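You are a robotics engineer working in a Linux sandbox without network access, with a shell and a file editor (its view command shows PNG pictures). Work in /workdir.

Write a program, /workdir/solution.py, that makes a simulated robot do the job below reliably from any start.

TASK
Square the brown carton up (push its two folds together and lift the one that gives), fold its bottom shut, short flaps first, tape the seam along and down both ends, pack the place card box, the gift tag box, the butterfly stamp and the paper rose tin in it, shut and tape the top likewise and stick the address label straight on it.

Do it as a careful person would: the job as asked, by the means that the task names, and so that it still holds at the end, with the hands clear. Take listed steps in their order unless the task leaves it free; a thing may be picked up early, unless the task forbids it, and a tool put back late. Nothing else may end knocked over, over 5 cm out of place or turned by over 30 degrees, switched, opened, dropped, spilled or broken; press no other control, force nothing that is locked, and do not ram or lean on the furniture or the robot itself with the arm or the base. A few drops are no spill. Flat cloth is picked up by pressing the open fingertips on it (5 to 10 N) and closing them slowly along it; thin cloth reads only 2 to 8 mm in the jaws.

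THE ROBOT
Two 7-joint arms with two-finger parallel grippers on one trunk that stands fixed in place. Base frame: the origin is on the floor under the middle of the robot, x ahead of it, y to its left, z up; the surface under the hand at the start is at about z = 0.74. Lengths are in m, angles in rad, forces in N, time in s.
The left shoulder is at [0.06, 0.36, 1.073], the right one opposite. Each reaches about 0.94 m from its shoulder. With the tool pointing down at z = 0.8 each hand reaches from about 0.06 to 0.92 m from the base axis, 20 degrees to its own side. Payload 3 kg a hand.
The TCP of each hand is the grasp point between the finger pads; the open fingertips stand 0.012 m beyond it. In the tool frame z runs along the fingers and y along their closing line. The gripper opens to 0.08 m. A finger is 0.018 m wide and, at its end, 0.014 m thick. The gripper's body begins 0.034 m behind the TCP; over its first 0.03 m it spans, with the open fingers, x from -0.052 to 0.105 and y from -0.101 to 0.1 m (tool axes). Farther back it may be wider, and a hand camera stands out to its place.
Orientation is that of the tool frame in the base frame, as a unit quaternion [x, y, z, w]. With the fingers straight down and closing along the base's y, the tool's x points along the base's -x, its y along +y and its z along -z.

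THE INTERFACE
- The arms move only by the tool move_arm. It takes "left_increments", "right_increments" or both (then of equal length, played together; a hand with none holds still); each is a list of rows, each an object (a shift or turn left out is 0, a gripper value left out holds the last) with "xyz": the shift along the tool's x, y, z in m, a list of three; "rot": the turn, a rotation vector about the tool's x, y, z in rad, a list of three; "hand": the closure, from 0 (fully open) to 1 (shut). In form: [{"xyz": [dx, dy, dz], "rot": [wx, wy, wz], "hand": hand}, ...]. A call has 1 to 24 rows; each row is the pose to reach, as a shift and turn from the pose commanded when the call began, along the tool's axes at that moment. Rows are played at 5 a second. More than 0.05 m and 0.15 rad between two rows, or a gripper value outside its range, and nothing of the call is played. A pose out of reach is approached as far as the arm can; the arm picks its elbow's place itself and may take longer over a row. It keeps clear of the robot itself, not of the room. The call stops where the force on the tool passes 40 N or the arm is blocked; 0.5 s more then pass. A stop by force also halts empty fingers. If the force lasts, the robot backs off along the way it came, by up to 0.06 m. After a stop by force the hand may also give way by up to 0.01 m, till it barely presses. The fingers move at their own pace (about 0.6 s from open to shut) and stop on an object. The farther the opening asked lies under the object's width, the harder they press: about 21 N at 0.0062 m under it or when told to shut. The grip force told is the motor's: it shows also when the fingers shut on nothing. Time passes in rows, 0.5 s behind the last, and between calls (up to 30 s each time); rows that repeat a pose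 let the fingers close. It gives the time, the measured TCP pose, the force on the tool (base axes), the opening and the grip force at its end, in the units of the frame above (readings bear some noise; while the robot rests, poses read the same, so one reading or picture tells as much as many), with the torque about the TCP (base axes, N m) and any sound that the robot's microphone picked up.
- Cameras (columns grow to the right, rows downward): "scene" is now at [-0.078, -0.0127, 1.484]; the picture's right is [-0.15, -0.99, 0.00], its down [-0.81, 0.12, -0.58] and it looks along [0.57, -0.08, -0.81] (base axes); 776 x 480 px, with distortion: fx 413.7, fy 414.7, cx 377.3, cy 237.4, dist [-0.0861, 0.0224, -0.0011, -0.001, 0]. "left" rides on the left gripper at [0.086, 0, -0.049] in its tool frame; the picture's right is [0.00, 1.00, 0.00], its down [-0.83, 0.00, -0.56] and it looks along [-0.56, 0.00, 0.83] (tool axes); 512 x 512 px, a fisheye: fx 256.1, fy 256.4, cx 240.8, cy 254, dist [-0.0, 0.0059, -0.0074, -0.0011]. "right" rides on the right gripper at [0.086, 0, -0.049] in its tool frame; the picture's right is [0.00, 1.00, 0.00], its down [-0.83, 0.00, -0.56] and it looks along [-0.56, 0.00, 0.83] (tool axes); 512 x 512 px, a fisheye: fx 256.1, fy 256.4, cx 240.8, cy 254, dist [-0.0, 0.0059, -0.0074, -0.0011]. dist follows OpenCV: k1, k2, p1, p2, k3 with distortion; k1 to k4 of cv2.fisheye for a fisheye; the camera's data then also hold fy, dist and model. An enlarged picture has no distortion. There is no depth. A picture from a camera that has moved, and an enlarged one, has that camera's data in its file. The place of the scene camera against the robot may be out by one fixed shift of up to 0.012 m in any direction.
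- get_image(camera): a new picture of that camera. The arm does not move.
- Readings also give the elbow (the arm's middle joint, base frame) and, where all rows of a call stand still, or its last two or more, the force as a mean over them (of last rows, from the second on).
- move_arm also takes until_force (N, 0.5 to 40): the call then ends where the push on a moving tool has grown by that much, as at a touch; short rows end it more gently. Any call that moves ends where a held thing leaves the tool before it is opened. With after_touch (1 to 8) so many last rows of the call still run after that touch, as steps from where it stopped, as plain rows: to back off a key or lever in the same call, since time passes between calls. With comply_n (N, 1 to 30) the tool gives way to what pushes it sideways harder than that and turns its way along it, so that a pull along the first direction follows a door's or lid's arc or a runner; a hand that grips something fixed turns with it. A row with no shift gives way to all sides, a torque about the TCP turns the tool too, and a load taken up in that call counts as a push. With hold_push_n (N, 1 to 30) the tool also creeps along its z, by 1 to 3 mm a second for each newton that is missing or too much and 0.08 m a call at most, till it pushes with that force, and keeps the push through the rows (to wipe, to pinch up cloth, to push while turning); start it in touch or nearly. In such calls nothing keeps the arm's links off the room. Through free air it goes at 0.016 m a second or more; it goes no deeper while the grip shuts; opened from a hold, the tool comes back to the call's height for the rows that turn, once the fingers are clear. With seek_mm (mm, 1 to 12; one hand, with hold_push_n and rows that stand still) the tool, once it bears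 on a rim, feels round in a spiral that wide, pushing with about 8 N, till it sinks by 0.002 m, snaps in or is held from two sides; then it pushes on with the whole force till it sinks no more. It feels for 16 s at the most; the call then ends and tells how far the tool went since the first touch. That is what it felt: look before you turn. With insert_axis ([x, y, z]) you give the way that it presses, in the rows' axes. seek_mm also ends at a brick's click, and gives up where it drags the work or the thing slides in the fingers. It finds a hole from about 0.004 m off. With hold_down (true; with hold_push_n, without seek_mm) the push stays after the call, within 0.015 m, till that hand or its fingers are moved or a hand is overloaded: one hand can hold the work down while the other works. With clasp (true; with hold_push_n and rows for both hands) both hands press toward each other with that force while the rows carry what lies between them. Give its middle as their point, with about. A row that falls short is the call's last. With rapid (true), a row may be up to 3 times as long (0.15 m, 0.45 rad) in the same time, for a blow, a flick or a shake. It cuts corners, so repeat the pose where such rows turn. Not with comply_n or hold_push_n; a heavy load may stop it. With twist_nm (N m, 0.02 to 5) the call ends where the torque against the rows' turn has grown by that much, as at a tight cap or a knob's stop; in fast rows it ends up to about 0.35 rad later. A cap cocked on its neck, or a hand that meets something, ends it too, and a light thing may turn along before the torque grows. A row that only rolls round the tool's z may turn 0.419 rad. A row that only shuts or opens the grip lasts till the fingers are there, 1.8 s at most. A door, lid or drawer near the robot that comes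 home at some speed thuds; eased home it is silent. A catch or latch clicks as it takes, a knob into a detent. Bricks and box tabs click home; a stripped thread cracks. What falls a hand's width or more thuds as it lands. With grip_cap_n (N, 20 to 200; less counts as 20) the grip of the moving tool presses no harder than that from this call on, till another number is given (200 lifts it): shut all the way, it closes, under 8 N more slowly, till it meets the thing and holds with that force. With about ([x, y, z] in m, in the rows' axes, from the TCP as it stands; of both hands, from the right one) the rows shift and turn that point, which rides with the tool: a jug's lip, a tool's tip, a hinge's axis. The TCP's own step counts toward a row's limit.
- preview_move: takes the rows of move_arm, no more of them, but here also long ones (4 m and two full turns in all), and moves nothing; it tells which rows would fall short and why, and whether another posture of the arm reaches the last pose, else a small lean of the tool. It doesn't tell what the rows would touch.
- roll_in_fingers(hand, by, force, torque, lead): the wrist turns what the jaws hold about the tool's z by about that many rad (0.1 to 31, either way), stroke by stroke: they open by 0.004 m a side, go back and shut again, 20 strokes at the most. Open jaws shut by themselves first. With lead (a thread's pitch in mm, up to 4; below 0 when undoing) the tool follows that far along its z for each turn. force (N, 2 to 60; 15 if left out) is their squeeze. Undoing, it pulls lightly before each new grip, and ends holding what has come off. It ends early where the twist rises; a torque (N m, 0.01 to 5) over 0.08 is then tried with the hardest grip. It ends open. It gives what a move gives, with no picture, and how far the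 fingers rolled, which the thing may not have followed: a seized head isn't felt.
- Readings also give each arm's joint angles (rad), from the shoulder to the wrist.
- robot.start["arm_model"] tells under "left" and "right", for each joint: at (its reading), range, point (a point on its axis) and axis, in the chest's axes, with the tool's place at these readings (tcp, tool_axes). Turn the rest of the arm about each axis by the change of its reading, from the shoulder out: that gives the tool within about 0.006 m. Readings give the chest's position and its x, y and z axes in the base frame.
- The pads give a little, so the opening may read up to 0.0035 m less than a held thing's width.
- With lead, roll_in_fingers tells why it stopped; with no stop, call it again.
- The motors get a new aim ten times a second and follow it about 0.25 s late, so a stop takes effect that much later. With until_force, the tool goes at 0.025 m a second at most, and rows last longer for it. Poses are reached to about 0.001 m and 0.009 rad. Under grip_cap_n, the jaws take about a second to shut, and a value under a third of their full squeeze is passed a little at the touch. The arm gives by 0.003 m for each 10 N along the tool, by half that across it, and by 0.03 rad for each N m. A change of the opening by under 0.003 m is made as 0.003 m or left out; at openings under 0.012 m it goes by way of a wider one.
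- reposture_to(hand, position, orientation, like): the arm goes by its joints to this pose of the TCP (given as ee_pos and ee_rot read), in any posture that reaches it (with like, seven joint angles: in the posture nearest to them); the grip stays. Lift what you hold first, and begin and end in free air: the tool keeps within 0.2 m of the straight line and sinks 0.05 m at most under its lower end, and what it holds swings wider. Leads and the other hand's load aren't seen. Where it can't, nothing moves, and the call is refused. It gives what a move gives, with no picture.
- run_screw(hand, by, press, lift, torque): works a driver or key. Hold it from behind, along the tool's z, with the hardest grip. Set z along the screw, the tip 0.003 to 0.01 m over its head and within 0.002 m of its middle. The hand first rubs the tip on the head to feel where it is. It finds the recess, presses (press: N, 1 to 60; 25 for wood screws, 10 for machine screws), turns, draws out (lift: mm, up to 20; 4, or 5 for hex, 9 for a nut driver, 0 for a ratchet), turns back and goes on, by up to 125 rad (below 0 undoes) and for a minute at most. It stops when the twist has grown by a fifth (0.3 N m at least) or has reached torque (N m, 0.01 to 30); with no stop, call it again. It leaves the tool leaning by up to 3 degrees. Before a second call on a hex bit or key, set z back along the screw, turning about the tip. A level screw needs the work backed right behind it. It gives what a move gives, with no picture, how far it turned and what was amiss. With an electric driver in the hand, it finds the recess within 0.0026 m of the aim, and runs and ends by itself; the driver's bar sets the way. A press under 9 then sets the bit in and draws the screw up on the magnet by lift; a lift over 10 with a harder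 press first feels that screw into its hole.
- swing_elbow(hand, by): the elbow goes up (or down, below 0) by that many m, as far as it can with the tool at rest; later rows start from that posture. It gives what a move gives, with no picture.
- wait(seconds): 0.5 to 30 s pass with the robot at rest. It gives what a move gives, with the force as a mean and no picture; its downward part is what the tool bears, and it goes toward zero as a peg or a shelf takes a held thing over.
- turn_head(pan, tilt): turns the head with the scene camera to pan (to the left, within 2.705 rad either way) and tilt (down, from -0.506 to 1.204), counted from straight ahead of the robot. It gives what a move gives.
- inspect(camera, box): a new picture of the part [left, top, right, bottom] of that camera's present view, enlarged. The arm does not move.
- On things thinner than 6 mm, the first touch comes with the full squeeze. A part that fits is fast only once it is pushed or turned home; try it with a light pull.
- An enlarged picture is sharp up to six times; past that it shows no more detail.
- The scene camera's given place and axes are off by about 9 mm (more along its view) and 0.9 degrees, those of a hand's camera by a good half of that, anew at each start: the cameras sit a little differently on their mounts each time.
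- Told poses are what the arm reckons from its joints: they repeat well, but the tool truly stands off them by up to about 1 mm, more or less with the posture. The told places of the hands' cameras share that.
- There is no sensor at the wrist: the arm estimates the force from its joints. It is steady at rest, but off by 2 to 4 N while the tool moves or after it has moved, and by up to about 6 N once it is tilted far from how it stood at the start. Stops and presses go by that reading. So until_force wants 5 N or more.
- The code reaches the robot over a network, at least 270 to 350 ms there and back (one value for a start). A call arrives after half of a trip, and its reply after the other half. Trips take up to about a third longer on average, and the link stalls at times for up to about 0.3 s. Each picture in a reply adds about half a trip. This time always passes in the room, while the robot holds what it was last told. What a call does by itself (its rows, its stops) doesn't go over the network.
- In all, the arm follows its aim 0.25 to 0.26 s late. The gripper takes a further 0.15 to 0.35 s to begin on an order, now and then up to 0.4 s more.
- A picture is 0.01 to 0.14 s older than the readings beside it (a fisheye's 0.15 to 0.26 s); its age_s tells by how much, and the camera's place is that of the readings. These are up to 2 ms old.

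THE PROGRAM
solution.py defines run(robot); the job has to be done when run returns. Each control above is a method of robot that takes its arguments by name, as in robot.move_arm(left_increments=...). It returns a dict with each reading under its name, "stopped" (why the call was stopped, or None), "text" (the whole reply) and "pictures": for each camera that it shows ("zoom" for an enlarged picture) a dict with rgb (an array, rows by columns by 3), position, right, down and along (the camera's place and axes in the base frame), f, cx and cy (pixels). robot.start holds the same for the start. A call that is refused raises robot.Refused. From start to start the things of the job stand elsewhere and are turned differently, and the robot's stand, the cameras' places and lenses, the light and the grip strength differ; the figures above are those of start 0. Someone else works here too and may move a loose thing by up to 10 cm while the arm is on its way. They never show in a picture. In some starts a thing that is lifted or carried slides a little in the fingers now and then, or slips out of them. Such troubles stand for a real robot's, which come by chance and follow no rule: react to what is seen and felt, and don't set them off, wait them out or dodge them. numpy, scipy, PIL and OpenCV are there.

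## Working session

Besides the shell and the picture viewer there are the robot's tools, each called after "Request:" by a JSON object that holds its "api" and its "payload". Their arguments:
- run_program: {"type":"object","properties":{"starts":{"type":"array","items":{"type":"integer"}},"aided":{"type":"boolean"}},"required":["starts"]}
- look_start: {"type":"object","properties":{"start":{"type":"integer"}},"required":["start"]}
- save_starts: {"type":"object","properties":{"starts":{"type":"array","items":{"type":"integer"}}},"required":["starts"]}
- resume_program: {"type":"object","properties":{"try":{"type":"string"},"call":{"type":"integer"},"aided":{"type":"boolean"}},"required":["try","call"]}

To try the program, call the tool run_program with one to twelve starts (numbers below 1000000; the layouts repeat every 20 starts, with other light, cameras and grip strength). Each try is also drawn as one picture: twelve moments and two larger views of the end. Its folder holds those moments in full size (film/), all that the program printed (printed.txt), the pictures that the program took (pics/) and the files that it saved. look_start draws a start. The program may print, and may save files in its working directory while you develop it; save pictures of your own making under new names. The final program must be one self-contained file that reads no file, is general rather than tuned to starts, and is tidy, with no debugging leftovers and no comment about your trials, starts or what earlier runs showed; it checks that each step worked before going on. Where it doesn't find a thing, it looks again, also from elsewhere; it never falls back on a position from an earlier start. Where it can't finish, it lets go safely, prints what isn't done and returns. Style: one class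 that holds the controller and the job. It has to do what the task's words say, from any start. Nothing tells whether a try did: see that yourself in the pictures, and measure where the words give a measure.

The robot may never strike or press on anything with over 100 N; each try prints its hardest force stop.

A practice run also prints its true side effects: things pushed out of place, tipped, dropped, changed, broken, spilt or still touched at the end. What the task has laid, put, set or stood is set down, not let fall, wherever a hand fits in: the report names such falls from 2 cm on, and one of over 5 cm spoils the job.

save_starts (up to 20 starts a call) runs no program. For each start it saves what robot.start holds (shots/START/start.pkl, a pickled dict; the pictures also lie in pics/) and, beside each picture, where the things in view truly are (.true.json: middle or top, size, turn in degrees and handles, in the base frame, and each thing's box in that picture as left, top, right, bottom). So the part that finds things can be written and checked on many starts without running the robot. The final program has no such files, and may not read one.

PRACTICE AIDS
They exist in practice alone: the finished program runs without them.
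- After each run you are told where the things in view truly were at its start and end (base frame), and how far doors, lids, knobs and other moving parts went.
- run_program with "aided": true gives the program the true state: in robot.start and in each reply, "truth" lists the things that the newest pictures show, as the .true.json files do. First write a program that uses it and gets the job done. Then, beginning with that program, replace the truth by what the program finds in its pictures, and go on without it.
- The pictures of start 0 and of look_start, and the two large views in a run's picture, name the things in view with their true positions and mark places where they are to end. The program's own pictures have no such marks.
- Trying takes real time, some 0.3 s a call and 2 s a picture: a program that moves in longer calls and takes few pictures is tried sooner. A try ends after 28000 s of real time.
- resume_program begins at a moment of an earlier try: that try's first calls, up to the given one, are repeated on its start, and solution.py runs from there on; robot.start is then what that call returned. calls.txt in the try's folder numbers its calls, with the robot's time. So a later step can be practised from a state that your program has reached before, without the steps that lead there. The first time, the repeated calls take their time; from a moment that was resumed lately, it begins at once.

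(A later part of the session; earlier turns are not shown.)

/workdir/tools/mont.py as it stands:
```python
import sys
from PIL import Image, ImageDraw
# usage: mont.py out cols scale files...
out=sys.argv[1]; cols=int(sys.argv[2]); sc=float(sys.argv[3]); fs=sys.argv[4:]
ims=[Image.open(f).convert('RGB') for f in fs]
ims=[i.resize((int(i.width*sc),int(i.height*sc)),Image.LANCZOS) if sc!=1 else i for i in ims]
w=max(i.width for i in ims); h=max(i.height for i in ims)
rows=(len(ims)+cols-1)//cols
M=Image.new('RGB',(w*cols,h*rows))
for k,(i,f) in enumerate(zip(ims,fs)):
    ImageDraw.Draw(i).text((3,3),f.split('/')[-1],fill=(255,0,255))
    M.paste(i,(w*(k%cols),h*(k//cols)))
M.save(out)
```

```bash
cd /workdir && cp solution.py dev/final_g.py && cp -r src dev/src_ctx25 && python3 tools/mont.py /tmp/m.png 2 0.8 $(for d in 145_start358 127_start289 133_start303 135_start315; do ls runs/$d/pics/*_zoom.png | tail -1; done)
```

```text
(no output)
```

Request:
{"api": "run_program", "payload": {"starts": [360,361,362,363,364,365,366,367,368,369]}}

```text
start 360: the program ran to its end; ended at 1351 s after 606 calls; force stops 0; side effects: none; picture: runs/153_start360/film.png
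truly, at the start (base frame, m): brown carton middle [0.365, 0.015, 0.742], turned -88.0 degrees; place card box middle [0.489, 0.374, 0.762], turned -8.0 degrees; brown carton inside top [0.32, 0.013, 0.818], turned -88.0 degrees; gift tag box middle [0.582, 0.364, 0.76], turned -8.0 degrees; butterfly stamp middle [0.471, 0.243, 0.759], turned -3.0 degrees; paper rose tin middle [0.564, 0.23, 0.762], turned -8.0 degrees; address label middle [0.44, -0.511, 0.815], turned -108.0 degrees; brown carton back top flap middle [0.458, -0.132, 0.751], turned to 0.0 degrees (shut 90.0, open 0.0); order board middle [0.527, 0.306, 0.743], turned -8.0 degrees; brown carton front top flap middle [0.453, 0.017, 0.742], turned to 0.0 degrees (shut 90.0, open 0.0); brown carton back wall middle [0.369, -0.135, 0.751], turned to 178.0 degrees (shut 90.0, open 0.0); brown carton left top flap middle [0.448, 0.052, 0.748], turned to 0.0 degrees (shut 90.0, open 0.0); carton leaflet middle [0.714, -0.139, 0.873], turned -89.0 degrees; brown carton left wall middle [0.363, 0.05, 0.748], turned to 2.0 degrees (shut 90.0, open 0.0); brown carton back bottom flap middle [0.28, -0.138, 0.751], turned to 0.0 degrees (shut 90.0, open 0.0); red parcel tape gun middle [0.404, -0.316, 0.769], turned 3.0 degrees
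truly, at the end (base frame, m): brown carton middle [0.491, 0.01, 0.792], turned -108.0 degrees; place card box middle [0.429, 0.024, 0.76], turned -108.0 degrees; brown carton inside top [0.418, 0.034, 0.748], turned -108.0 degrees; gift tag box middle [0.428, 0.025, 0.79], turned -109.0 degrees; butterfly stamp middle [0.454, 0.016, 0.816], turned 73.0 degrees; paper rose tin middle [0.601, -0.082, 0.765], turned 120.0 degrees; address label middle [0.454, 0.025, 0.845], turned -18.0 degrees; label feeder middle [0.464, -0.519, 0.777], turned -108.0 degrees; order board middle [0.527, 0.306, 0.743], turned -8.0 degrees; red parcel tape gun middle [0.406, -0.325, 0.769], turned -3.0 degrees; carton leaflet middle [0.721, -0.137, 0.873], turned -88.0 degrees; brown carton left top flap middle [0.441, 0.101, 0.839], turned to 90.0 degrees (shut 90.0, open 0.0); brown carton left wall middle [0.452, 0.138, 0.792], turned to 88.2 degrees (shut 90.0, open 0.0)
truly, parts that move: brown carton back top flap turns from 90 (shut) to 0 (open) degrees: 0 at the start, -87.7 to 90.4 on the way, 90.1 at the end; brown carton front top flap turns from 90 (shut) to 0 (open) degrees: 0 at the start, -87.8 to 90.4 on the way, 90.3 at the end; brown carton back wall turns from 90 (shut) to 0 (open) degrees: 178 at the start, 45.2 to 178 on the way, 91.8 at the end; brown carton left top flap turns from 90 (shut) to 0 (open) degrees: 0 at the start, 0 to 163.6 on the way, 90 at the end; brown carton left wall turns from 90 (shut) to 0 (open) degrees: 2 at the start, 2 to 134.8 on the way, 88.2 at the end; brown carton back bottom flap turns from 90 (shut) to 0 (open) degrees: 0 at the start, 0 to 90.3 on the way, 89.9 at the end; brown carton right top flap turns from 90 (shut) to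 0 (open) degrees: -0 at the start, -0 to 169.7 on the way, 90.7 at the end; brown carton right wall turns from 90 (shut) to 0 (open) degrees: 2 at the start, 2 to 134.8 on the way, 88.2 at the end
Trouble: the place card box slipped out of the left hand.
Trouble: the paper rose tin slipped out of the left hand.
The job is done.

start 361: the program ran to its end; ended at 1158 s after 526 calls; force stops 0; side effects: none; picture: runs/153_start361/film.png
truly, at the start (base frame, m): brown carton middle [0.48, 0.11, 0.742], turned -83.0 degrees; place card box middle [0.428, 0.484, 0.762], turned 32.0 degrees; brown carton inside top [0.436, 0.104, 0.818], turned -83.0 degrees; gift tag box middle [0.506, 0.536, 0.76], turned 32.0 degrees; butterfly stamp middle [0.497, 0.372, 0.759], turned 37.0 degrees; paper rose tin middle [0.577, 0.421, 0.762], turned 32.0 degrees; address label middle [0.504, -0.39, 0.815], turned -130.0 degrees; order board middle [0.5, 0.456, 0.743], turned 32.0 degrees; brown carton back wall middle [0.499, -0.039, 0.751], turned to 178.0 degrees (shut 90.0, open 0.0); brown carton back top flap middle [0.587, -0.028, 0.751], turned to 0.0 degrees (shut 90.0, open 0.0); brown carton back bottom flap middle [0.411, -0.05, 0.751], turned to 0.0 degrees (shut 90.0, open 0.0); brown carton front top flap middle [0.568, 0.121, 0.742], turned to 0.0 degrees (shut 90.0, open 0.0); brown carton left wall middle [0.476, 0.145, 0.748], turned to 2.0 degrees (shut 90.0, open 0.0); brown carton left top flap middle [0.56, 0.155, 0.748], turned to 0.0 degrees (shut 90.0, open 0.0); brown carton front bottom flap middle [0.392, 0.099, 0.742], turned to 0.0 degrees (shut 90.0, open 0.0); brown carton left bottom flap middle [0.392, 0.134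, 0.748], turned to 0.0 degrees (shut 90.0, open 0.0)
truly, at the end (base frame, m): brown carton middle [0.567, 0.12, 0.792], turned -108.0 degrees; paper rose tin middle [0.48, 0.145, 0.819], turned -152.0 degrees; address label middle [0.526, 0.13, 0.845], turned -18.0 degrees; label feeder middle [0.524, -0.406, 0.777], turned -130.0 degrees; brown carton left top flap middle [0.518, 0.211, 0.839], turned to 90.0 degrees (shut 90.0, open 0.0); brown carton left wall middle [0.529, 0.247, 0.792], turned to 87.5 degrees (shut 90.0, open 0.0); order board middle [0.5, 0.456, 0.743], turned 32.0 degrees; brown carton front top flap middle [0.531, 0.132, 0.843], turned to 90.3 degrees (shut 90.0, open 0.0); red parcel tape gun middle [0.479, -0.226, 0.769], turned 0.0 degrees; brown carton back top flap middle [0.456, 0.15, 0.843], turned to 90.2 degrees (shut 90.0, open 0.0); brown carton back wall middle [0.42, 0.162, 0.792], turned to 92.5 degrees (shut 90.0, open 0.0); brown carton right top flap middle [0.469, 0.072, 0.838], turned to 91.5 degrees (shut 90.0, open 0.0); brown carton front bottom flap middle [0.531, 0.132, 0.742], turned to 90.0 degrees (shut 90.0, open 0.0); brown carton back bottom flap middle [0.456, 0.15, 0.742], turned to 90.0 degrees (shut 90.0, open 0.0)
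truly, parts that move: brown carton back wall turns from 90 (shut) to 0 (open) degrees: 178 at the start, 45.4 to 178 on the way, 92.5 at the end; brown carton back top flap turns from 90 (shut) to 0 (open) degrees: 0 at the start, -86.8 to 90.3 on the way, 90.2 at the end; brown carton back bottom flap turns from 90 (shut) to 0 (open) degrees: 0 at the start, 0 to 90.3 on the way, 90 at the end; brown carton front top flap turns from 90 (shut) to 0 (open) degrees: 0 at the start, -87.1 to 90.3 on the way, 90.3 at the end; brown carton left wall turns from 90 (shut) to 0 (open) degrees: 2 at the start, 2 to 134.6 on the way, 87.5 at the end; brown carton left top flap turns from 90 (shut) to 0 (open) degrees: 0 at the start, 0 to 163.7 on the way, 90 at the end; brown carton front bottom flap turns from 90 (shut) to 0 (open) degrees: 0 at the start, 0 to 90.3 on the way, 90 at the end; brown carton left bottom flap turns from 90 (shut) to 0 (open) degrees: 0 at the start, 0 to 170.6 on the way, 89.7 at the end
The job is done.

start 362: the program ran to its end; ended at 1209 s after 552 calls; force stops 1, the hardest at 40 N; side effects: none; picture: runs/153_start362/film.png
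truly, at the start (base frame, m): brown carton middle [0.574, 0.091, 0.742], turned -74.0 degrees; place card box middle [0.564, 0.461, 0.762], turned -24.0 degrees; brown carton inside top [0.531, 0.078, 0.818], turned -74.0 degrees; gift tag box middle [0.652, 0.426, 0.76], turned -24.0 degrees; butterfly stamp middle [0.511, 0.341, 0.759], turned -19.0 degrees; paper rose tin middle [0.597, 0.303, 0.762], turned -24.0 degrees; address label middle [0.543, -0.468, 0.815], turned -89.0 degrees; brown carton back bottom flap middle [0.53, -0.078, 0.751], turned to 0.0 degrees (shut 90.0, open 0.0); brown carton back wall middle [0.616, -0.053, 0.751], turned to 178.0 degrees (shut 90.0, open 0.0); brown carton front bottom flap middle [0.489, 0.066, 0.742], turned to 0.0 degrees (shut 90.0, open 0.0); order board middle [0.582, 0.386, 0.743], turned -24.0 degrees; brown carton left bottom flap middle [0.483, 0.101, 0.748], turned to 0.0 degrees (shut 90.0, open 0.0); brown carton left wall middle [0.565, 0.124, 0.748], turned to 2.0 degrees (shut 90.0, open 0.0); brown carton back top flap middle [0.701, -0.029, 0.751], turned to 0.0 degrees (shut 90.0, open 0.0); red parcel tape gun middle [0.572, -0.292, 0.769], turned -2.0 degrees; brown carton front top flap middle [0.66, 0.115, 0.742], turned to 0.0 degrees (shut 90.0, open 0.0)
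truly, at the end (base frame, m): brown carton middle [0.626, 0.055, 0.792], turned -105.0 degrees; paper rose tin middle [0.537, 0.077, 0.819], turned 126.0 degrees; address label middle [0.588, 0.071, 0.845], turned -15.0 degrees; label feeder middle [0.569, -0.468, 0.777], turned -89.0 degrees; red parcel tape gun middle [0.572, -0.278, 0.769], turned 3.0 degrees; order board middle [0.582, 0.386, 0.743], turned -24.0 degrees; brown carton left top flap middle [0.571, 0.145, 0.839], turned to 90.0 degrees (shut 90.0, open 0.0); brown carton left wall middle [0.581, 0.182, 0.792], turned to 89.0 degrees (shut 90.0, open 0.0); brown carton back top flap middle [0.514, 0.083, 0.843], turned to 90.1 degrees (shut 90.0, open 0.0); brown carton front top flap middle [0.589, 0.065, 0.843], turned to 90.3 degrees (shut 90.0, open 0.0); brown carton back wall middle [0.477, 0.093, 0.793], turned to 91.0 degrees (shut 90.0, open 0.0)
truly, parts that move: brown carton back bottom flap turns from 90 (shut) to 0 (open) degrees: 0 at the start, 0 to 90.3 on the way, 89.9 at the end; brown carton back wall turns from 90 (shut) to 0 (open) degrees: 178 at the start, 46 to 178 on the way, 91 at the end; brown carton front bottom flap turns from 90 (shut) to 0 (open) degrees: 0 at the start, 0 to 90.3 on the way, 90 at the end; brown carton left bottom flap turns from 90 (shut) to 0 (open) degrees: 0 at the start, 0 to 172 on the way, 89.7 at the end; brown carton left wall turns from 90 (shut) to 0 (open) degrees: 2 at the start, 2 to 134 on the way, 89 at the end; brown carton back top flap turns from 90 (shut) to 0 (open) degrees: 0 at the start, -87.3 to 90.3 on the way, 90.1 at the end; brown carton front top flap turns from 90 (shut) to 0 (open) degrees: 0 at the start, -86.2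 to 90.3 on the way, 90.3 at the end; brown carton left top flap turns from 90 (shut) to 0 (open) degrees: 0 at the start, 0 to 163.9 on the way, 90 at the end
Trouble: stopped in row 2 (right hand): the force on the tool passed its limit at 40 N (the readings are from after the stop); the commanded pose is now the measured one.
The job is done.

start 363: the program ran to its end; ended at 1204 s after 537 calls; force stops 0; side effects: none; picture: runs/153_start363/film.png
truly, at the start (base frame, m): brown carton middle [0.606, 0.066, 0.742], turned -86.0 degrees; place card box middle [0.649, 0.363, 0.762], turned 68.0 degrees; brown carton inside top [0.562, 0.063, 0.818], turned -86.0 degrees; gift tag box middle [0.681, 0.451, 0.76], turned 68.0 degrees; butterfly stamp middle [0.771, 0.313, 0.759], turned 73.0 degrees; paper rose tin middle [0.806, 0.401, 0.762], turned 68.0 degrees; address label middle [0.58, -0.53, 0.815], turned -54.0 degrees; brown carton back bottom flap middle [0.528, -0.089, 0.751], turned to 0.0 degrees (shut 90.0, open 0.0); brown carton right bottom flap middle [0.534, -0.124, 0.744], turned to -0.0 degrees (shut 90.0, open 0.0); brown carton back wall middle [0.616, -0.083, 0.751], turned to 178.0 degrees (shut 90.0, open 0.0); brown carton back top flap middle [0.705, -0.078, 0.751], turned to 0.0 degrees (shut 90.0, open 0.0); red parcel tape gun middle [0.657, -0.336, 0.769], turned 0.0 degrees; brown carton front bottom flap middle [0.518, 0.06, 0.742], turned to 0.0 degrees (shut 90.0, open 0.0); order board middle [0.724, 0.383, 0.743], turned 68.0 degrees; brown carton left bottom flap middle [0.519, 0.095, 0.748], turned to 0.0 degrees (shut 90.0, open 0.0); brown carton left wall middle [0.604, 0.101, 0.748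], turned to 2.0 degrees (shut 90.0, open 0.0)
truly, at the end (base frame, m): brown carton middle [0.646, 0.029, 0.792], turned -109.0 degrees; paper rose tin middle [0.558, 0.054, 0.82], turned -41.0 degrees; address label middle [0.609, 0.043, 0.845], turned -19.0 degrees; label feeder middle [0.601, -0.515, 0.777], turned -54.0 degrees; red parcel tape gun middle [0.656, -0.311, 0.769], turned -1.0 degrees; order board middle [0.724, 0.383, 0.743], turned 68.0 degrees; brown carton left top flap middle [0.597, 0.12, 0.839], turned to 90.0 degrees (shut 90.0, open 0.0); brown carton left wall middle [0.608, 0.157, 0.792], turned to 87.4 degrees (shut 90.0, open 0.0); brown carton back top flap middle [0.535, 0.06, 0.843], turned to 90.1 degrees (shut 90.0, open 0.0); brown carton front top flap middle [0.61, 0.041, 0.843], turned to 90.3 degrees (shut 90.0, open 0.0); brown carton back wall middle [0.499, 0.072, 0.793], turned to 92.6 degrees (shut 90.0, open 0.0)
truly, parts that move: brown carton back bottom flap turns from 90 (shut) to 0 (open) degrees: 0 at the start, 0 to 90.3 on the way, 89.9 at the end; brown carton right bottom flap turns from 90 (shut) to 0 (open) degrees: -0 at the start, -0 to 170.6 on the way, 89.7 at the end; brown carton back wall turns from 90 (shut) to 0 (open) degrees: 178 at the start, 45.5 to 178 on the way, 92.6 at the end; brown carton back top flap turns from 90 (shut) to 0 (open) degrees: 0 at the start, -83.7 to 90.3 on the way, 90.1 at the end; brown carton front bottom flap turns from 90 (shut) to 0 (open) degrees: 0 at the start, 0 to 90.3 on the way, 89.9 at the end; brown carton left bottom flap turns from 90 (shut) to 0 (open) degrees: 0 at the start, 0 to 167.2 on the way, 89.7 at the end; brown carton left wall turns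 from 90 (shut) to 0 (open) degrees: 2 at the start, 2 to 134.5 on the way, 87.4 at the end; brown carton right wall turns from 90 (shut) to 0 (open) degrees: 2 at the start, 2 to 89.8 on the way, 87.4 at the end
The job is done.

start 364: the program ran to its end; ended at 1155 s after 525 calls; force stops 0; side effects: none; picture: runs/153_start364/film.png
truly, at the start (base frame, m): brown carton middle [0.508, 0.091, 0.742], turned -71.0 degrees; place card box middle [0.56, 0.461, 0.762], turned 29.0 degrees; brown carton inside top [0.465, 0.077, 0.818], turned -71.0 degrees; gift tag box middle [0.641, 0.509, 0.76], turned 29.0 degrees; butterfly stamp middle [0.623, 0.346, 0.759], turned 34.0 degrees; paper rose tin middle [0.706, 0.391, 0.762], turned 29.0 degrees; address label middle [0.627, -0.475, 0.815], turned -59.0 degrees; brown carton back wall middle [0.556, -0.05, 0.751], turned to 178.0 degrees (shut 90.0, open 0.0); brown carton back top flap middle [0.64, -0.022, 0.751], turned to 0.0 degrees (shut 90.0, open 0.0); brown carton back bottom flap middle [0.472, -0.079, 0.751], turned to 0.0 degrees (shut 90.0, open 0.0); brown carton front top flap middle [0.592, 0.12, 0.742], turned to 0.0 degrees (shut 90.0, open 0.0); brown carton left wall middle [0.496, 0.125, 0.748], turned to 2.0 degrees (shut 90.0, open 0.0); brown carton front bottom flap middle [0.424, 0.063, 0.742], turned to 0.0 degrees (shut 90.0, open 0.0); brown carton left top flap middle [0.577, 0.152, 0.748], turned to 0.0 degrees (shut 90.0, open 0.0); brown carton left bottom flap middle [0.416, 0.097, 0.748], turned to 0.0 degrees (shut 90.0, open 0.0); red parcel tape gun middle [0.582, -0.285, 0.769], turned 5.0 degrees
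truly, at the end (base frame, m): brown carton middle [0.588, 0.081, 0.792], turned -106.0 degrees; paper rose tin middle [0.497, 0.102, 0.819], turned -151.0 degrees; address label middle [0.549, 0.096, 0.845], turned -17.0 degrees; label feeder middle [0.65, -0.462, 0.777], turned -59.0 degrees; red parcel tape gun middle [0.589, -0.295, 0.769], turned 1.0 degrees; brown carton left top flap middle [0.534, 0.17, 0.839], turned to 90.0 degrees (shut 90.0, open 0.0); order board middle [0.631, 0.43, 0.743], turned 29.0 degrees; brown carton left wall middle [0.543, 0.207, 0.792], turned to 88.2 degrees (shut 90.0, open 0.0); brown carton front top flap middle [0.551, 0.091, 0.843], turned to 90.3 degrees (shut 90.0, open 0.0); brown carton back top flap middle [0.476, 0.108, 0.843], turned to 90.1 degrees (shut 90.0, open 0.0); brown carton back wall middle [0.439, 0.118, 0.792], turned to 91.8 degrees (shut 90.0, open 0.0)
truly, parts that move: brown carton back wall turns from 90 (shut) to 0 (open) degrees: 178 at the start, 45.2 to 178 on the way, 91.8 at the end; brown carton back top flap turns from 90 (shut) to 0 (open) degrees: 0 at the start, -88.3 to 90.3 on the way, 90.1 at the end; brown carton back bottom flap turns from 90 (shut) to 0 (open) degrees: 0 at the start, 0 to 90.3 on the way, 90 at the end; brown carton front top flap turns from 90 (shut) to 0 (open) degrees: 0 at the start, -86.5 to 90.3 on the way, 90.3 at the end; brown carton left wall turns from 90 (shut) to 0 (open) degrees: 2 at the start, 2 to 134.8 on the way, 88.2 at the end; brown carton front bottom flap turns from 90 (shut) to 0 (open) degrees: 0 at the start, 0 to 90.3 on the way, 90 at the end; brown carton left top flap turns from 90 (shut) to 0 (open) degrees: 0 at the start,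 0 to 167.2 on the way, 90 at the end; brown carton left bottom flap turns from 90 (shut) to 0 (open) degrees: 0 at the start, 0 to 162.2 on the way, 89.7 at the end
The job is done.

start 365: the program ran to its end; ended at 1238 s after 563 calls; force stops 0; side effects: none; picture: runs/153_start365/film.png
truly, at the start (base frame, m): place card box middle [0.544, 0.445, 0.762], turned -170.0 degrees; brown carton inside top [0.449, 0.227, 0.818], turned -97.0 degrees; gift tag box middle [0.452, 0.427, 0.76], turned -170.0 degrees; butterfly stamp middle [0.522, 0.576, 0.759], turned -165.0 degrees; paper rose tin middle [0.429, 0.56, 0.762], turned -170.0 degrees; address label middle [0.433, -0.347, 0.815], turned -128.0 degrees; brown carton back wall middle [0.476, 0.073, 0.751], turned to 178.0 degrees (shut 90.0, open 0.0); brown carton back top flap middle [0.564, 0.062, 0.751], turned to 0.0 degrees (shut 90.0, open 0.0); brown carton back bottom flap middle [0.387, 0.083, 0.751], turned to 0.0 degrees (shut 90.0, open 0.0); brown carton front top flap middle [0.582, 0.211, 0.742], turned to 0.0 degrees (shut 90.0, open 0.0); red parcel tape gun middle [0.504, -0.174, 0.769], turned 10.0 degrees; brown carton front bottom flap middle [0.405, 0.232, 0.742], turned to 0.0 degrees (shut 90.0, open 0.0); brown carton left wall middle [0.498, 0.256, 0.748], turned to 2.0 degrees (shut 90.0, open 0.0); brown carton left top flap middle [0.582, 0.246, 0.748], turned to 0.0 degrees (shut 90.0, open 0.0); order board middle [0.488, 0.499, 0.743], turned -170.0 degrees; brown carton left bottom flap middle [0.413, 0.266, 0.748], turned to 0.0 degrees (shut 90.0, open 0.0)
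truly, at the end (base frame, m): brown carton middle [0.551, 0.144, 0.792], turned -108.0 degrees; address label middle [0.508, 0.148, 0.845], turned 161.0 degrees; brown carton left top flap middle [0.501, 0.234, 0.839], turned to 90.0 degrees (shut 90.0, open 0.0); brown carton left wall middle [0.511, 0.271, 0.792], turned to 87.5 degrees (shut 90.0, open 0.0); label feeder middle [0.453, -0.363, 0.777], turned -128.0 degrees; brown carton front top flap middle [0.515, 0.156, 0.843], turned to 90.3 degrees (shut 90.0, open 0.0); brown carton back top flap middle [0.44, 0.173, 0.843], turned to 90.1 degrees (shut 90.0, open 0.0); order board middle [0.488, 0.499, 0.743], turned -170.0 degrees; carton leaflet middle [0.797, 0.157, 0.873], turned -86.0 degrees; red parcel tape gun middle [0.501, -0.167, 0.769], turned 13.0 degrees; brown carton back wall middle [0.403, 0.185, 0.792], turned to 92.5 degrees (shut 90.0, open 0.0); brown carton right top flap middle [0.454, 0.095, 0.839], turned to 90.0 degrees (shut 90.0, open 0.0); tea towel middle [0.745, -0.636, 0.756], its own corners [[0.72, -0.563, 0.741], [0.617, -0.659, 0.741], [0.862, -0.689, 0.744], [0.793, -0.521, 0.742]], 28% lying open
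truly, parts that move: brown carton back wall turns from 90 (shut) to 0 (open) degrees: 178 at the start, 45.7 to 178 on the way, 92.5 at the end; brown carton back top flap turns from 90 (shut) to 0 (open) degrees: 0 at the start, -88.5 to 90.3 on the way, 90.1 at the end; brown carton back bottom flap turns from 90 (shut) to 0 (open) degrees: 0 at the start, 0 to 90.3 on the way, 90 at the end; brown carton front top flap turns from 90 (shut) to 0 (open) degrees: 0 at the start, -85.1 to 90.3 on the way, 90.3 at the end; brown carton front bottom flap turns from 90 (shut) to 0 (open) degrees: 0 at the start, 0 to 90.3 on the way, 90 at the end; brown carton left wall turns from 90 (shut) to 0 (open) degrees: 2 at the start, 2 to 134.3 on the way, 87.5 at the end; brown carton left top flap turns from 90 (shut) to 0 (open) degrees: 0 at the start, 0 to 166 on the way, 90 at the end; brown carton left bottom flap turns from 90 (shut) to 0 (open) degrees: 0 at the start, 0 to 172 on the way, 89.7 at the end
The job is done.

start 366: the program ran to its end; ended at 1202 s after 558 calls; force stops 0; side effects: none; picture: runs/153_start366/film.png
truly, at the start (base frame, m): brown carton middle [0.59, 0.061, 0.742], turned -88.0 degrees; place card box middle [0.641, 0.423, 0.762], turned -14.0 degrees; brown carton inside top [0.545, 0.06, 0.818], turned -88.0 degrees; gift tag box middle [0.733, 0.404, 0.76], turned -14.0 degrees; butterfly stamp middle [0.61, 0.295, 0.759], turned -9.0 degrees; paper rose tin middle [0.701, 0.272, 0.762], turned -14.0 degrees; address label middle [0.587, -0.505, 0.815], turned -124.0 degrees; order board middle [0.672, 0.352, 0.743], turned -14.0 degrees; brown carton back bottom flap middle [0.505, -0.091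, 0.751], turned to 0.0 degrees (shut 90.0, open 0.0); brown carton back wall middle [0.594, -0.088, 0.751], turned to 178.0 degrees (shut 90.0, open 0.0); brown carton back top flap middle [0.683, -0.086, 0.751], turned to 0.0 degrees (shut 90.0, open 0.0); red parcel tape gun middle [0.623, -0.334, 0.769], turned -1.0 degrees; brown carton front bottom flap middle [0.501, 0.059, 0.742], turned to 0.0 degrees (shut 90.0, open 0.0); brown carton left wall middle [0.589, 0.096, 0.748], turned to 2.0 degrees (shut 90.0, open 0.0); brown carton left top flap middle [0.674, 0.099, 0.748], turned to 0.0 degrees (shut 90.0, open 0.0); brown carton left bottom flap middle [0.504, 0.094, 0.748], turned to 0.0 degrees (shut 90.0, open 0.0)
truly, at the end (base frame, m): brown carton middle [0.643, 0.02, 0.792], turned -107.0 degrees; paper rose tin middle [0.549, 0.045, 0.819], turned 168.0 degrees; address label middle [0.605, 0.037, 0.845], turned -19.0 degrees; label feeder middle [0.609, -0.519, 0.777], turned -124.0 degrees; red parcel tape gun middle [0.632, -0.31, 0.769], turned 5.0 degrees; order board middle [0.672, 0.352, 0.743], turned -14.0 degrees; brown carton left top flap middle [0.592, 0.11, 0.839], turned to 90.0 degrees (shut 90.0, open 0.0); brown carton left wall middle [0.602, 0.147, 0.792], turned to 88.2 degrees (shut 90.0, open 0.0); brown carton back top flap middle [0.532, 0.049, 0.843], turned to 90.1 degrees (shut 90.0, open 0.0); brown carton front top flap middle [0.607, 0.031, 0.843], turned to 90.3 degrees (shut 90.0, open 0.0); brown carton right wall middle [0.536, -0.067, 0.792], turned to 88.2 degrees (shut 90.0, open 0.0); brown carton right top flap middle [0.546, -0.03, 0.839], turned to 90.5 degrees (shut 90.0, open 0.0)
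truly, parts that move: brown carton back bottom flap turns from 90 (shut) to 0 (open) degrees: 0 at the start, 0 to 90.3 on the way, 90 at the end; brown carton back wall turns from 90 (shut) to 0 (open) degrees: 178 at the start, 45.2 to 178 on the way, 91.8 at the end; brown carton back top flap turns from 90 (shut) to 0 (open) degrees: 0 at the start, -85.6 to 90.3 on the way, 90.1 at the end; brown carton front bottom flap turns from 90 (shut) to 0 (open) degrees: 0 at the start, 0 to 90.3 on the way, 90 at the end; brown carton left wall turns from 90 (shut) to 0 (open) degrees: 2 at the start, 2 to 134.8 on the way, 88.2 at the end; brown carton left top flap turns from 90 (shut) to 0 (open) degrees: 0 at the start, 0 to 166.7 on the way, 90 at the end; brown carton left bottom flap turns from 90 (shut) to 0 (open) degrees: 0 at the start, 0 to 172 on the way, 89.7 at the end; brown carton right wall turns from 90 (shut) to 0 (open) degrees: 2 at the start, 2 to 89.5 on the way, 88.2 at the end
Trouble: the place card box slipped out of the left hand.
The job is done.

start 367: the program ran to its end; ended at 1230 s after 573 calls; force stops 0; side effects: none; picture: runs/153_start367/film.png
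truly, at the start (base frame, m): brown carton middle [0.51, 0.07, 0.742], turned -90.0 degrees; place card box middle [0.523, 0.368, 0.762], turned 101.0 degrees; brown carton inside top [0.465, 0.07, 0.818], turned -90.0 degrees; gift tag box middle [0.502, 0.46, 0.76], turned 101.0 degrees; butterfly stamp middle [0.653, 0.393, 0.759], turned 106.0 degrees; paper rose tin middle [0.635, 0.486, 0.762], turned 101.0 degrees; address label middle [0.544, -0.435, 0.815], turned -90.0 degrees; brown carton back top flap middle [0.599, -0.08, 0.751], turned to 0.0 degrees (shut 90.0, open 0.0); brown carton back wall middle [0.51, -0.08, 0.751], turned to 178.0 degrees (shut 90.0, open 0.0); brown carton front top flap middle [0.599, 0.07, 0.742], turned to 0.0 degrees (shut 90.0, open 0.0); order board middle [0.575, 0.426, 0.743], turned 101.0 degrees; brown carton left top flap middle [0.595, 0.105, 0.748], turned to 0.0 degrees (shut 90.0, open 0.0); brown carton left wall middle [0.51, 0.105, 0.748], turned to 2.0 degrees (shut 90.0, open 0.0); brown carton back bottom flap middle [0.421, -0.08, 0.751], turned to 0.0 degrees (shut 90.0, open 0.0); brown carton front bottom flap middle [0.421, 0.07, 0.742], turned to 0.0 degrees (shut 90.0, open 0.0); brown carton left bottom flap middle [0.425, 0.105, 0.748], turned to 0.0 degrees (shut 90.0, open 0.0)
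truly, at the end (base frame, m): brown carton middle [0.584, 0.114, 0.792], turned -109.0 degrees; paper rose tin middle [0.494, 0.138, 0.819], turned -82.0 degrees; address label middle [0.549, 0.131, 0.845], turned -19.0 degrees; label feeder middle [0.57, -0.435, 0.777], turned -90.0 degrees; brown carton left top flap middle [0.535, 0.205, 0.839], turned to 90.0 degrees (shut 90.0, open 0.0); brown carton left wall middle [0.546, 0.242, 0.792], turned to 87.5 degrees (shut 90.0, open 0.0); order board middle [0.575, 0.426, 0.743], turned 101.0 degrees; red parcel tape gun middle [0.5, -0.289, 0.769], turned -6.0 degrees; brown carton front top flap middle [0.548, 0.126, 0.843], turned to 90.3 degrees (shut 90.0, open 0.0); brown carton back top flap middle [0.473, 0.145, 0.843], turned to 90.1 degrees (shut 90.0, open 0.0); brown carton back wall middle [0.436, 0.157, 0.792], turned to 92.5 degrees (shut 90.0, open 0.0); brown carton right top flap middle [0.485, 0.066, 0.839], turned to 90.0 degrees (shut 90.0, open 0.0); brown carton back bottom flap middle [0.473, 0.145, 0.742], turned to 90.0 degrees (shut 90.0, open 0.0)
truly, parts that move: brown carton back top flap turns from 90 (shut) to 0 (open) degrees: 0 at the start, -87.9 to 90.3 on the way, 90.1 at the end; brown carton back wall turns from 90 (shut) to 0 (open) degrees: 178 at the start, 45.3 to 178 on the way, 92.5 at the end; brown carton front top flap turns from 90 (shut) to 0 (open) degrees: 0 at the start, -86.7 to 90.3 on the way, 90.3 at the end; brown carton left top flap turns from 90 (shut) to 0 (open) degrees: 0 at the start, 0 to 167.2 on the way, 90 at the end; brown carton left wall turns from 90 (shut) to 0 (open) degrees: 2 at the start, 2 to 134.7 on the way, 87.5 at the end; brown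 carton back bottom flap turns from 90 (shut) to 0 (open) degrees: 0 at the start, 0 to 90.3 on the way, 90 at the end; brown carton front bottom flap turns from 90 (shut) to 0 (open) degrees: 0 at the start, 0 to 90.3 on the way, 90 at the end; brown carton left bottom flap turns from 90 (shut) to 0 (open) degrees: 0 at the start, 0 to 169.7 on the way, 89.7 at the end
The job is done.

start 368: the program ran to its end; ended at 1184 s after 541 calls; force stops 0; side effects: none; picture: runs/153_start368/film.png
truly, at the start (base frame, m): brown carton middle [0.583, 0.092, 0.742], turned -121.0 degrees; place card box middle [0.566, 0.493, 0.762], turned -17.0 degrees; brown carton inside top [0.545, 0.115, 0.818], turned -121.0 degrees; gift tag box middle [0.657, 0.468, 0.76], turned -17.0 degrees; butterfly stamp middle [0.528, 0.366, 0.759], turned -12.0 degrees; paper rose tin middle [0.618, 0.339, 0.762], turned -17.0 degrees; address label middle [0.521, -0.468, 0.815], turned -83.0 degrees; order board middle [0.593, 0.42, 0.743], turned -17.0 degrees; brown carton back wall middle [0.506, -0.037, 0.751], turned to 178.0 degrees (shut 90.0, open 0.0); brown carton back bottom flap middle [0.43, 0.009, 0.751], turned to 0.0 degrees (shut 90.0, open 0.0); brown carton back top flap middle [0.583, -0.082, 0.751], turned to 0.0 degrees (shut 90.0, open 0.0); brown carton left bottom flap middle [0.528, 0.166, 0.748], turned to 0.0 degrees (shut 90.0, open 0.0); brown carton front bottom flap middle [0.507, 0.138, 0.742], turned to 0.0 degrees (shut 90.0, open 0.0); brown carton left wall middle [0.601, 0.122, 0.748], turned to 2.0 degrees (shut 90.0, open 0.0); brown carton front top flap middle [0.66, 0.046, 0.742], turned to 0.0 degrees (shut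 90.0, open 0.0); red parcel tape gun middle [0.567, -0.263, 0.769], turned 7.0 degrees
truly, at the end (base frame, m): brown carton middle [0.597, 0.066, 0.792], turned -108.0 degrees; paper rose tin middle [0.508, 0.089, 0.82], turned 159.0 degrees; address label middle [0.565, 0.079, 0.845], turned -21.0 degrees; label feeder middle [0.547, -0.465, 0.777], turned -83.0 degrees; order board middle [0.593, 0.42, 0.743], turned -17.0 degrees; red parcel tape gun middle [0.568, -0.268, 0.769], turned 7.0 degrees; brown carton left top flap middle [0.548, 0.156, 0.839], turned to 90.9 degrees (shut 90.0, open 0.0); brown carton left wall middle [0.558, 0.193, 0.792], turned to 87.5 degrees (shut 90.0, open 0.0); brown carton front top flap middle [0.561, 0.078, 0.843], turned to 90.3 degrees (shut 90.0, open 0.0); brown carton back top flap middle [0.486, 0.096, 0.843], turned to 90.1 degrees (shut 90.0, open 0.0); brown carton back wall middle [0.45, 0.108, 0.793], turned to 92.5 degrees (shut 90.0, open 0.0)
truly, parts that move: brown carton back wall turns from 90 (shut) to 0 (open) degrees: 178 at the start, 45.4 to 178 on the way, 92.5 at the end; brown carton back bottom flap turns from 90 (shut) to 0 (open) degrees: 0 at the start, 0 to 90.3 on the way, 89.9 at the end; brown carton back top flap turns from 90 (shut) to 0 (open) degrees: 0 at the start, -89.2 to 90.4 on the way, 90.1 at the end; brown carton left bottom flap turns from 90 (shut) to 0 (open) degrees: 0 at the start, 0 to 168.5 on the way, 89.7 at the end; brown carton front bottom flap turns from 90 (shut) to 0 (open) degrees: 0 at the start, 0 to 90.3 on the way, 90 at the end; brown carton left wall turns from 90 (shut) to 0 (open) degrees: 2 at the start, 2 to 134.6 on the way, 87.5 at the end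; brown carton front top flap turns from 90 (shut) to 0 (open) degrees: 0 at the start, -87 to 90.4 on the way, 90.3 at the end; brown carton right top flap turns from 90 (shut) to 0 (open) degrees: -0 at the start, -0 to 171.7 on the way, 91.3 at the end
The job is done.

start 369: the program ran to its end; ended at 1287 s after 579 calls; force stops 0; side effects: none; picture: runs/153_start369/film.png
truly, at the start (base frame, m): brown carton middle [0.539, 0.087, 0.742], turned -99.0 degrees; place card box middle [0.575, 0.316, 0.762], turned 173.0 degrees; brown carton inside top [0.495, 0.094, 0.818], turned -99.0 degrees; gift tag box middle [0.481, 0.324, 0.76], turned 173.0 degrees; butterfly stamp middle [0.591, 0.447, 0.759], turned 178.0 degrees; paper rose tin middle [0.497, 0.458, 0.762], turned 173.0 degrees; address label middle [0.521, -0.459, 0.815], turned -68.0 degrees; order board middle [0.536, 0.383, 0.743], turned 173.0 degrees; brown carton back wall middle [0.515, -0.061, 0.751], turned to 178.0 degrees (shut 90.0, open 0.0); brown carton back top flap middle [0.603, -0.075, 0.751], turned to 0.0 degrees (shut 90.0, open 0.0); brown carton back bottom flap middle [0.427, -0.047, 0.751], turned to 0.0 degrees (shut 90.0, open 0.0); brown carton left wall middle [0.545, 0.121, 0.748], turned to 2.0 degrees (shut 90.0, open 0.0); brown carton front top flap middle [0.627, 0.073, 0.742], turned to 0.0 degrees (shut 90.0, open 0.0); brown carton front bottom flap middle [0.451, 0.101, 0.742], turned to 0.0 degrees (shut 90.0, open 0.0); brown carton left top flap middle [0.629, 0.108, 0.748], turned to 0.0 degrees (shut 90.0, open 0.0); brown carton left bottom flap middle [0.461, 0.135, 0.748], turned to 0.0 degrees (shut 90.0, open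 0.0)
truly, at the end (base frame, m): brown carton middle [0.596, 0.076, 0.792], turned -108.0 degrees; paper rose tin middle [0.508, 0.099, 0.82], turned -10.0 degrees; address label middle [0.556, 0.085, 0.845], turned -18.0 degrees; label feeder middle [0.544, -0.449, 0.777], turned -68.0 degrees; brown carton left top flap middle [0.546, 0.167, 0.839], turned to 90.0 degrees (shut 90.0, open 0.0); red parcel tape gun middle [0.529, -0.269, 0.769], turned 6.0 degrees; order board middle [0.536, 0.383, 0.743], turned 173.0 degrees; brown carton left wall middle [0.556, 0.204, 0.792], turned to 87.6 degrees (shut 90.0, open 0.0); brown carton front top flap middle [0.56, 0.088, 0.843], turned to 90.3 degrees (shut 90.0, open 0.0); brown carton back top flap middle [0.485, 0.106, 0.843], turned to 90.1 degrees (shut 90.0, open 0.0); brown carton back wall middle [0.448, 0.117, 0.793], turned to 92.4 degrees (shut 90.0, open 0.0); carton leaflet middle [0.795, 0.107, 0.873], turned -99.0 degrees
truly, parts that move: brown carton back wall turns from 90 (shut) to 0 (open) degrees: 178 at the start, 45.9 to 178 on the way, 92.4 at the end; brown carton back top flap turns from 90 (shut) to 0 (open) degrees: 0 at the start, -88.4 to 90.3 on the way, 90.1 at the end; brown carton back bottom flap turns from 90 (shut) to 0 (open) degrees: 0 at the start, 0 to 90.3 on the way, 89.9 at the end; brown carton left wall turns from 90 (shut) to 0 (open) degrees: 2 at the start, 2 to 134.1 on the way, 87.6 at the end; brown carton front top flap turns from 90 (shut) to 0 (open) degrees: 0 at the start, -86.3 to 90.3 on the way, 90.3 at the end; brown carton front bottom flap turns from 90 (shut) to 0 (open) degrees: 0 at the start, 0 to 90.3 on the way, 90 at the end; brown carton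 left top flap turns from 90 (shut) to 0 (open) degrees: 0 at the start, 0 to 163.5 on the way, 90 at the end; brown carton left bottom flap turns from 90 (shut) to 0 (open) degrees: 0 at the start, 0 to 170.2 on the way, 89.7 at the end
Trouble: the gun slipped out of the right hand.
The job is done.
```

View /tmp/m.png

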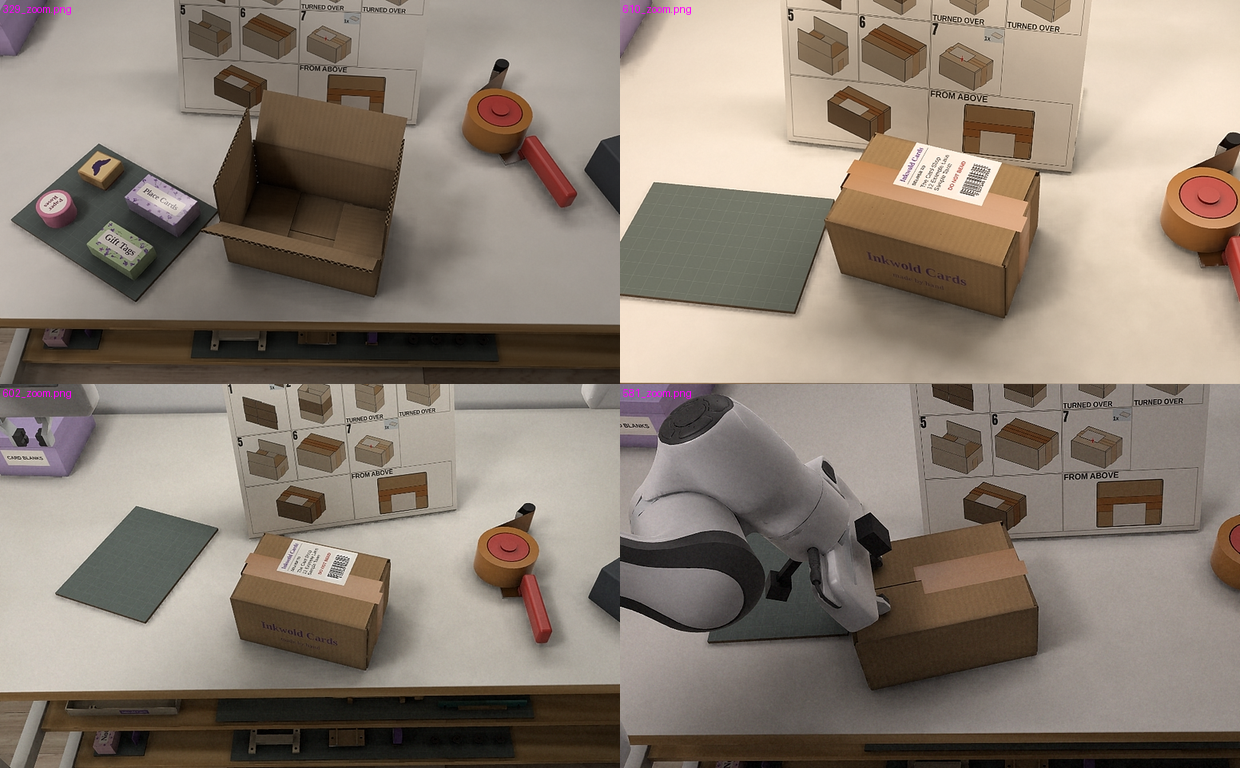

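```bash
cd /workdir && cat src/60_pack.py && ls runs/153_start360/pics | grep png | sed -n '30,70p' | tr '\n' ' '
```

```text
    # ------------------------------------------------------------------ the goods

    def grasps(self, name, cartons):
        """The ways round in which a thing can be gripped, and their merits with the open carton at each of the places.

        What counts is room for the hand, reach, and little turning on the way to the carton."""
        (length, width, _), place, steps, merits = GOODS[name], self.places[name], [], []
        for yaw in range(0, 360, 180 if length > width else 90 if SEARCH[name][0] else 15):
            steps.append(placed(np.array([0, 0, 0, yaw]), self.at_goods(name)))
            step = placed(place, steps[-1])
            hand = self.swept([step, backed(step, 0.04)])
            room = np.minimum(self.room_left('open carton', cartons, hand),
                              self.room(hand, np.zeros((1, 4)), ['leaflet']))
            stretch = max(np.linalg.norm(wrist('left', step['left'])) - 0.76, 0)
            merits.append(np.minimum(room, 0.02) - abs(wrap(place[3] + yaw - 165)) / 20000 - stretch)
        return steps, np.array(merits)

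    def best_grasp(self, name):
        """The best way round as things lie now, when the fingers also have to get down between the goods."""
        steps, merits = self.grasps(name, self.places['carton'][None])
        place, others = self.places[name][None], self.around_carton() - {name, 'board'}
        rooms = [self.room_to_grip(step, GOODS[name][1] + SPARE, place, others) for step in steps]
        return steps[np.argmax(merits + 3 * np.minimum(rooms, 0))]

    def overlook(self, name):
        """A picture from above a thing, in which the goods that are still to be packed are found anew."""
        self.hover(np.zeros(4), self.view('left', name), 0, 0.08)
        picture = self.look('left')
        for other in GOODS.keys() & self.places.keys() - {self.stray}:
            self.see(other, picture, shown=1.5)
        return picture

    def take(self, name):
        """Grips a thing and lifts it. The more often that fails, the more room is made around it."""
        for failures in range(6):
            step, width = self.best_grasp(name), GOODS[name][1]
            if (self.grippable(name, step, width + SPARE * (1 + failures / 2), 'open carton')
                    and self.grasp(name, step, width, spare=SPARE)):
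                self.held['left'] = name
                return self.shift(['left'], 0.04 * Z, pace=0.01)
            self.overlook(name)
        raise RuntimeError(f'the {name} could not be gripped')

    def set_down(self, step):
        """Lowers what the left hand carries until it stands, at about this step, and lets go."""
        self.move(shifted(step, 0.025 * Z), pace=0.015)
        self.move(shifted(step, -0.002 * Z), pace=0.002, until_force=6)
        self.grip('left', GOODS[self.held.pop('left')][1] + 0.012)
        self.shift(['left'], 0.03 * Z, pace=0.01)
        self.rise(['left'])

    def pack(self, name):
        if name in self.places:
            _, _, x, z = STOWAGE[name]
            stowed = placed(np.array([x, 0, z, 180]), self.at_goods(name))
            self.fetch(UPRIGHT)
            self.take(name)
            self.set_down(placed(self.approach('carton', stowed, 0.2 - z, None), stowed))
            del self.places[name]

    def shows_outside(self):
        """Whether the stray thing shows on the table around where it slipped, from afar or from above."""
        slip, carton = self.places[self.stray], self.places['carton']
        for camera in ('scene', 'left'):
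            if camera == 'left':
                beside = max((slip - carton)[:3] @ heading(carton[3] + 90), END + 0.03)
                self.hover(carton, {'left': (np.array([0.03, beside, 0.3]), DOWN)}, 0, 0.08)
            _, score = self.lie(self.look(camera), 0.25, 0.008)
            room = self.room(UNDERFOOT, self.places[self.stray][None], ['carton', 'leaflet', 'table edge'])[0]
            if score > 0.4 and room > 0:
                return True
            self.places[self.stray] = slip
        return False

    def topple(self, name, failures):
        """Grips a thing that stands on its edge or end, leans it past its balance where it can lie, and lets go."""
        def leant(yaw, pitch, angle=0):
            pivot, spin = np.sign(angle) * width / 2 * Y, turn(X, -angle)
            point = pivot + spin.apply((height - 0.003) * Z - pivot) + 0.003 * Z
            return {'left': (point, spin * turn(Z, yaw) * DOWN * turn(Y, pitch))}

        def ease(yaw, pitch):
            room = min(self.room_to_grip(leant(yaw, pitch), spans[yaw] + SPARE, place[None], others)[0], 0.01)
            turning = abs(wrap(place[3] + yaw + 15)) + 2 * abs(pitch)
            return room - turning / 20000 - self.cramp([leant(yaw, pitch)], place[None], 0.36)[0] / 4, yaw, pitch

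        def landing(side):
            arc = [leant(yaw, pitch, side * angle) for angle in np.linspace(0, 42, 5)]
            lies = np.array([0, side * (width + height) / 2, 0, 0])
            outline = self.beads(block(-length / 2, length / 2, -height / 2, height / 2, -0.01)) + lies
            room = np.minimum(self.room(outline, places, [*others, 'table edge']),
                              self.room(self.swept(arc), places, others))
            merit = np.minimum(room, 0.02) - 0.05 * apart(places, place) - self.cramp(arc, places, 0.34) / 4
            return merit.max(), side, places[merit.argmax()], arc, lies

        (length, width, height), place = UPSET[name], self.places[name]
        others = {*self.around_carton(), 'open carton'} - {self.stray, 'board'}
        spans = {0: width, 180: width, **({90: length, 270: length} if height > length else {})}
        _, yaw, pitch = max(ease(yaw, pitch) for yaw in spans for pitch in (-25, 0, 25))
        places = self.grid(np.r_[place[:2], TABLE + BOARD, place[3]], *[np.arange(-12, 13) * 0.01] * 2, (-45, 0, 45))
        _, _, goal, arc, lies = max(landing(1), landing(-1))
        lifted = [placed(there, shifted(arc[0], 0.045 * Z)) for there in (place, goal) if apart(goal, place) > 0]
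        way = lifted + course(goal, arc)
        if (self.grippable(name, arc[0], spans[yaw] + SPARE * (1 + failures), 'open carton')
                and any(self.grasp(name, arc[0], spans[yaw], way, SPARE, 0.02) for _ in range(1 + failures % 2))):
            self.move(*way, pace=0.004, until_force=12)
            self.grip('left', spans[yaw] + 0.025)
            self.places[self.stray] = within(goal, lies)
            self.move(backed({'left': self.aim['left']}, 0.05), pace=0.01)
        self.rest(['left'])

    def lay_flat(self):
        """Looks from above at the stray thing, and topples it if it has landed on its edge or end."""
        for failures in range(6):
            name, score = self.lie(self.overlook(self.stray), 0.1, 0.006)
            if score < SEARCH[name][1]:
                raise RuntimeError(f'the {self.stray} is not to be seen')
            if name == self.stray:
                return
            self.topple(name, failures)
        raise RuntimeError(f'the {self.stray} does not lie flat')

    def put_back(self, name):
        place, step = self.places[name], self.best_grasp(name)
        self.hover(place, step, 0.06, None)
        self.set_down(placed(place, step))

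162_right.png 165_right.png 202_right.png 206_zoom.png 208_zoom.png 221_zoom.png 224_zoom.png 238_zoom.png 240_right.png 245_zoom.png 248_zoom.png 252_right.png 255_right.png 290_right.png 294_zoom.png 297_zoom.png 311_zoom.png 315_zoom.png 329_zoom.png 332_zoom.png 340_zoom.png 342_left.png 345_left.png 355_scene.png 357_left.png 360_left.png 363_left.png 369_zoom.png 377_left.png 380_left.png 385_zoom.png 393_left.png 396_left.png 401_zoom.png 408_left.png 412_left.png 421_scene.png 423_left.png 427_zoom.png 436_zoom.png 442_zoom.png 
```

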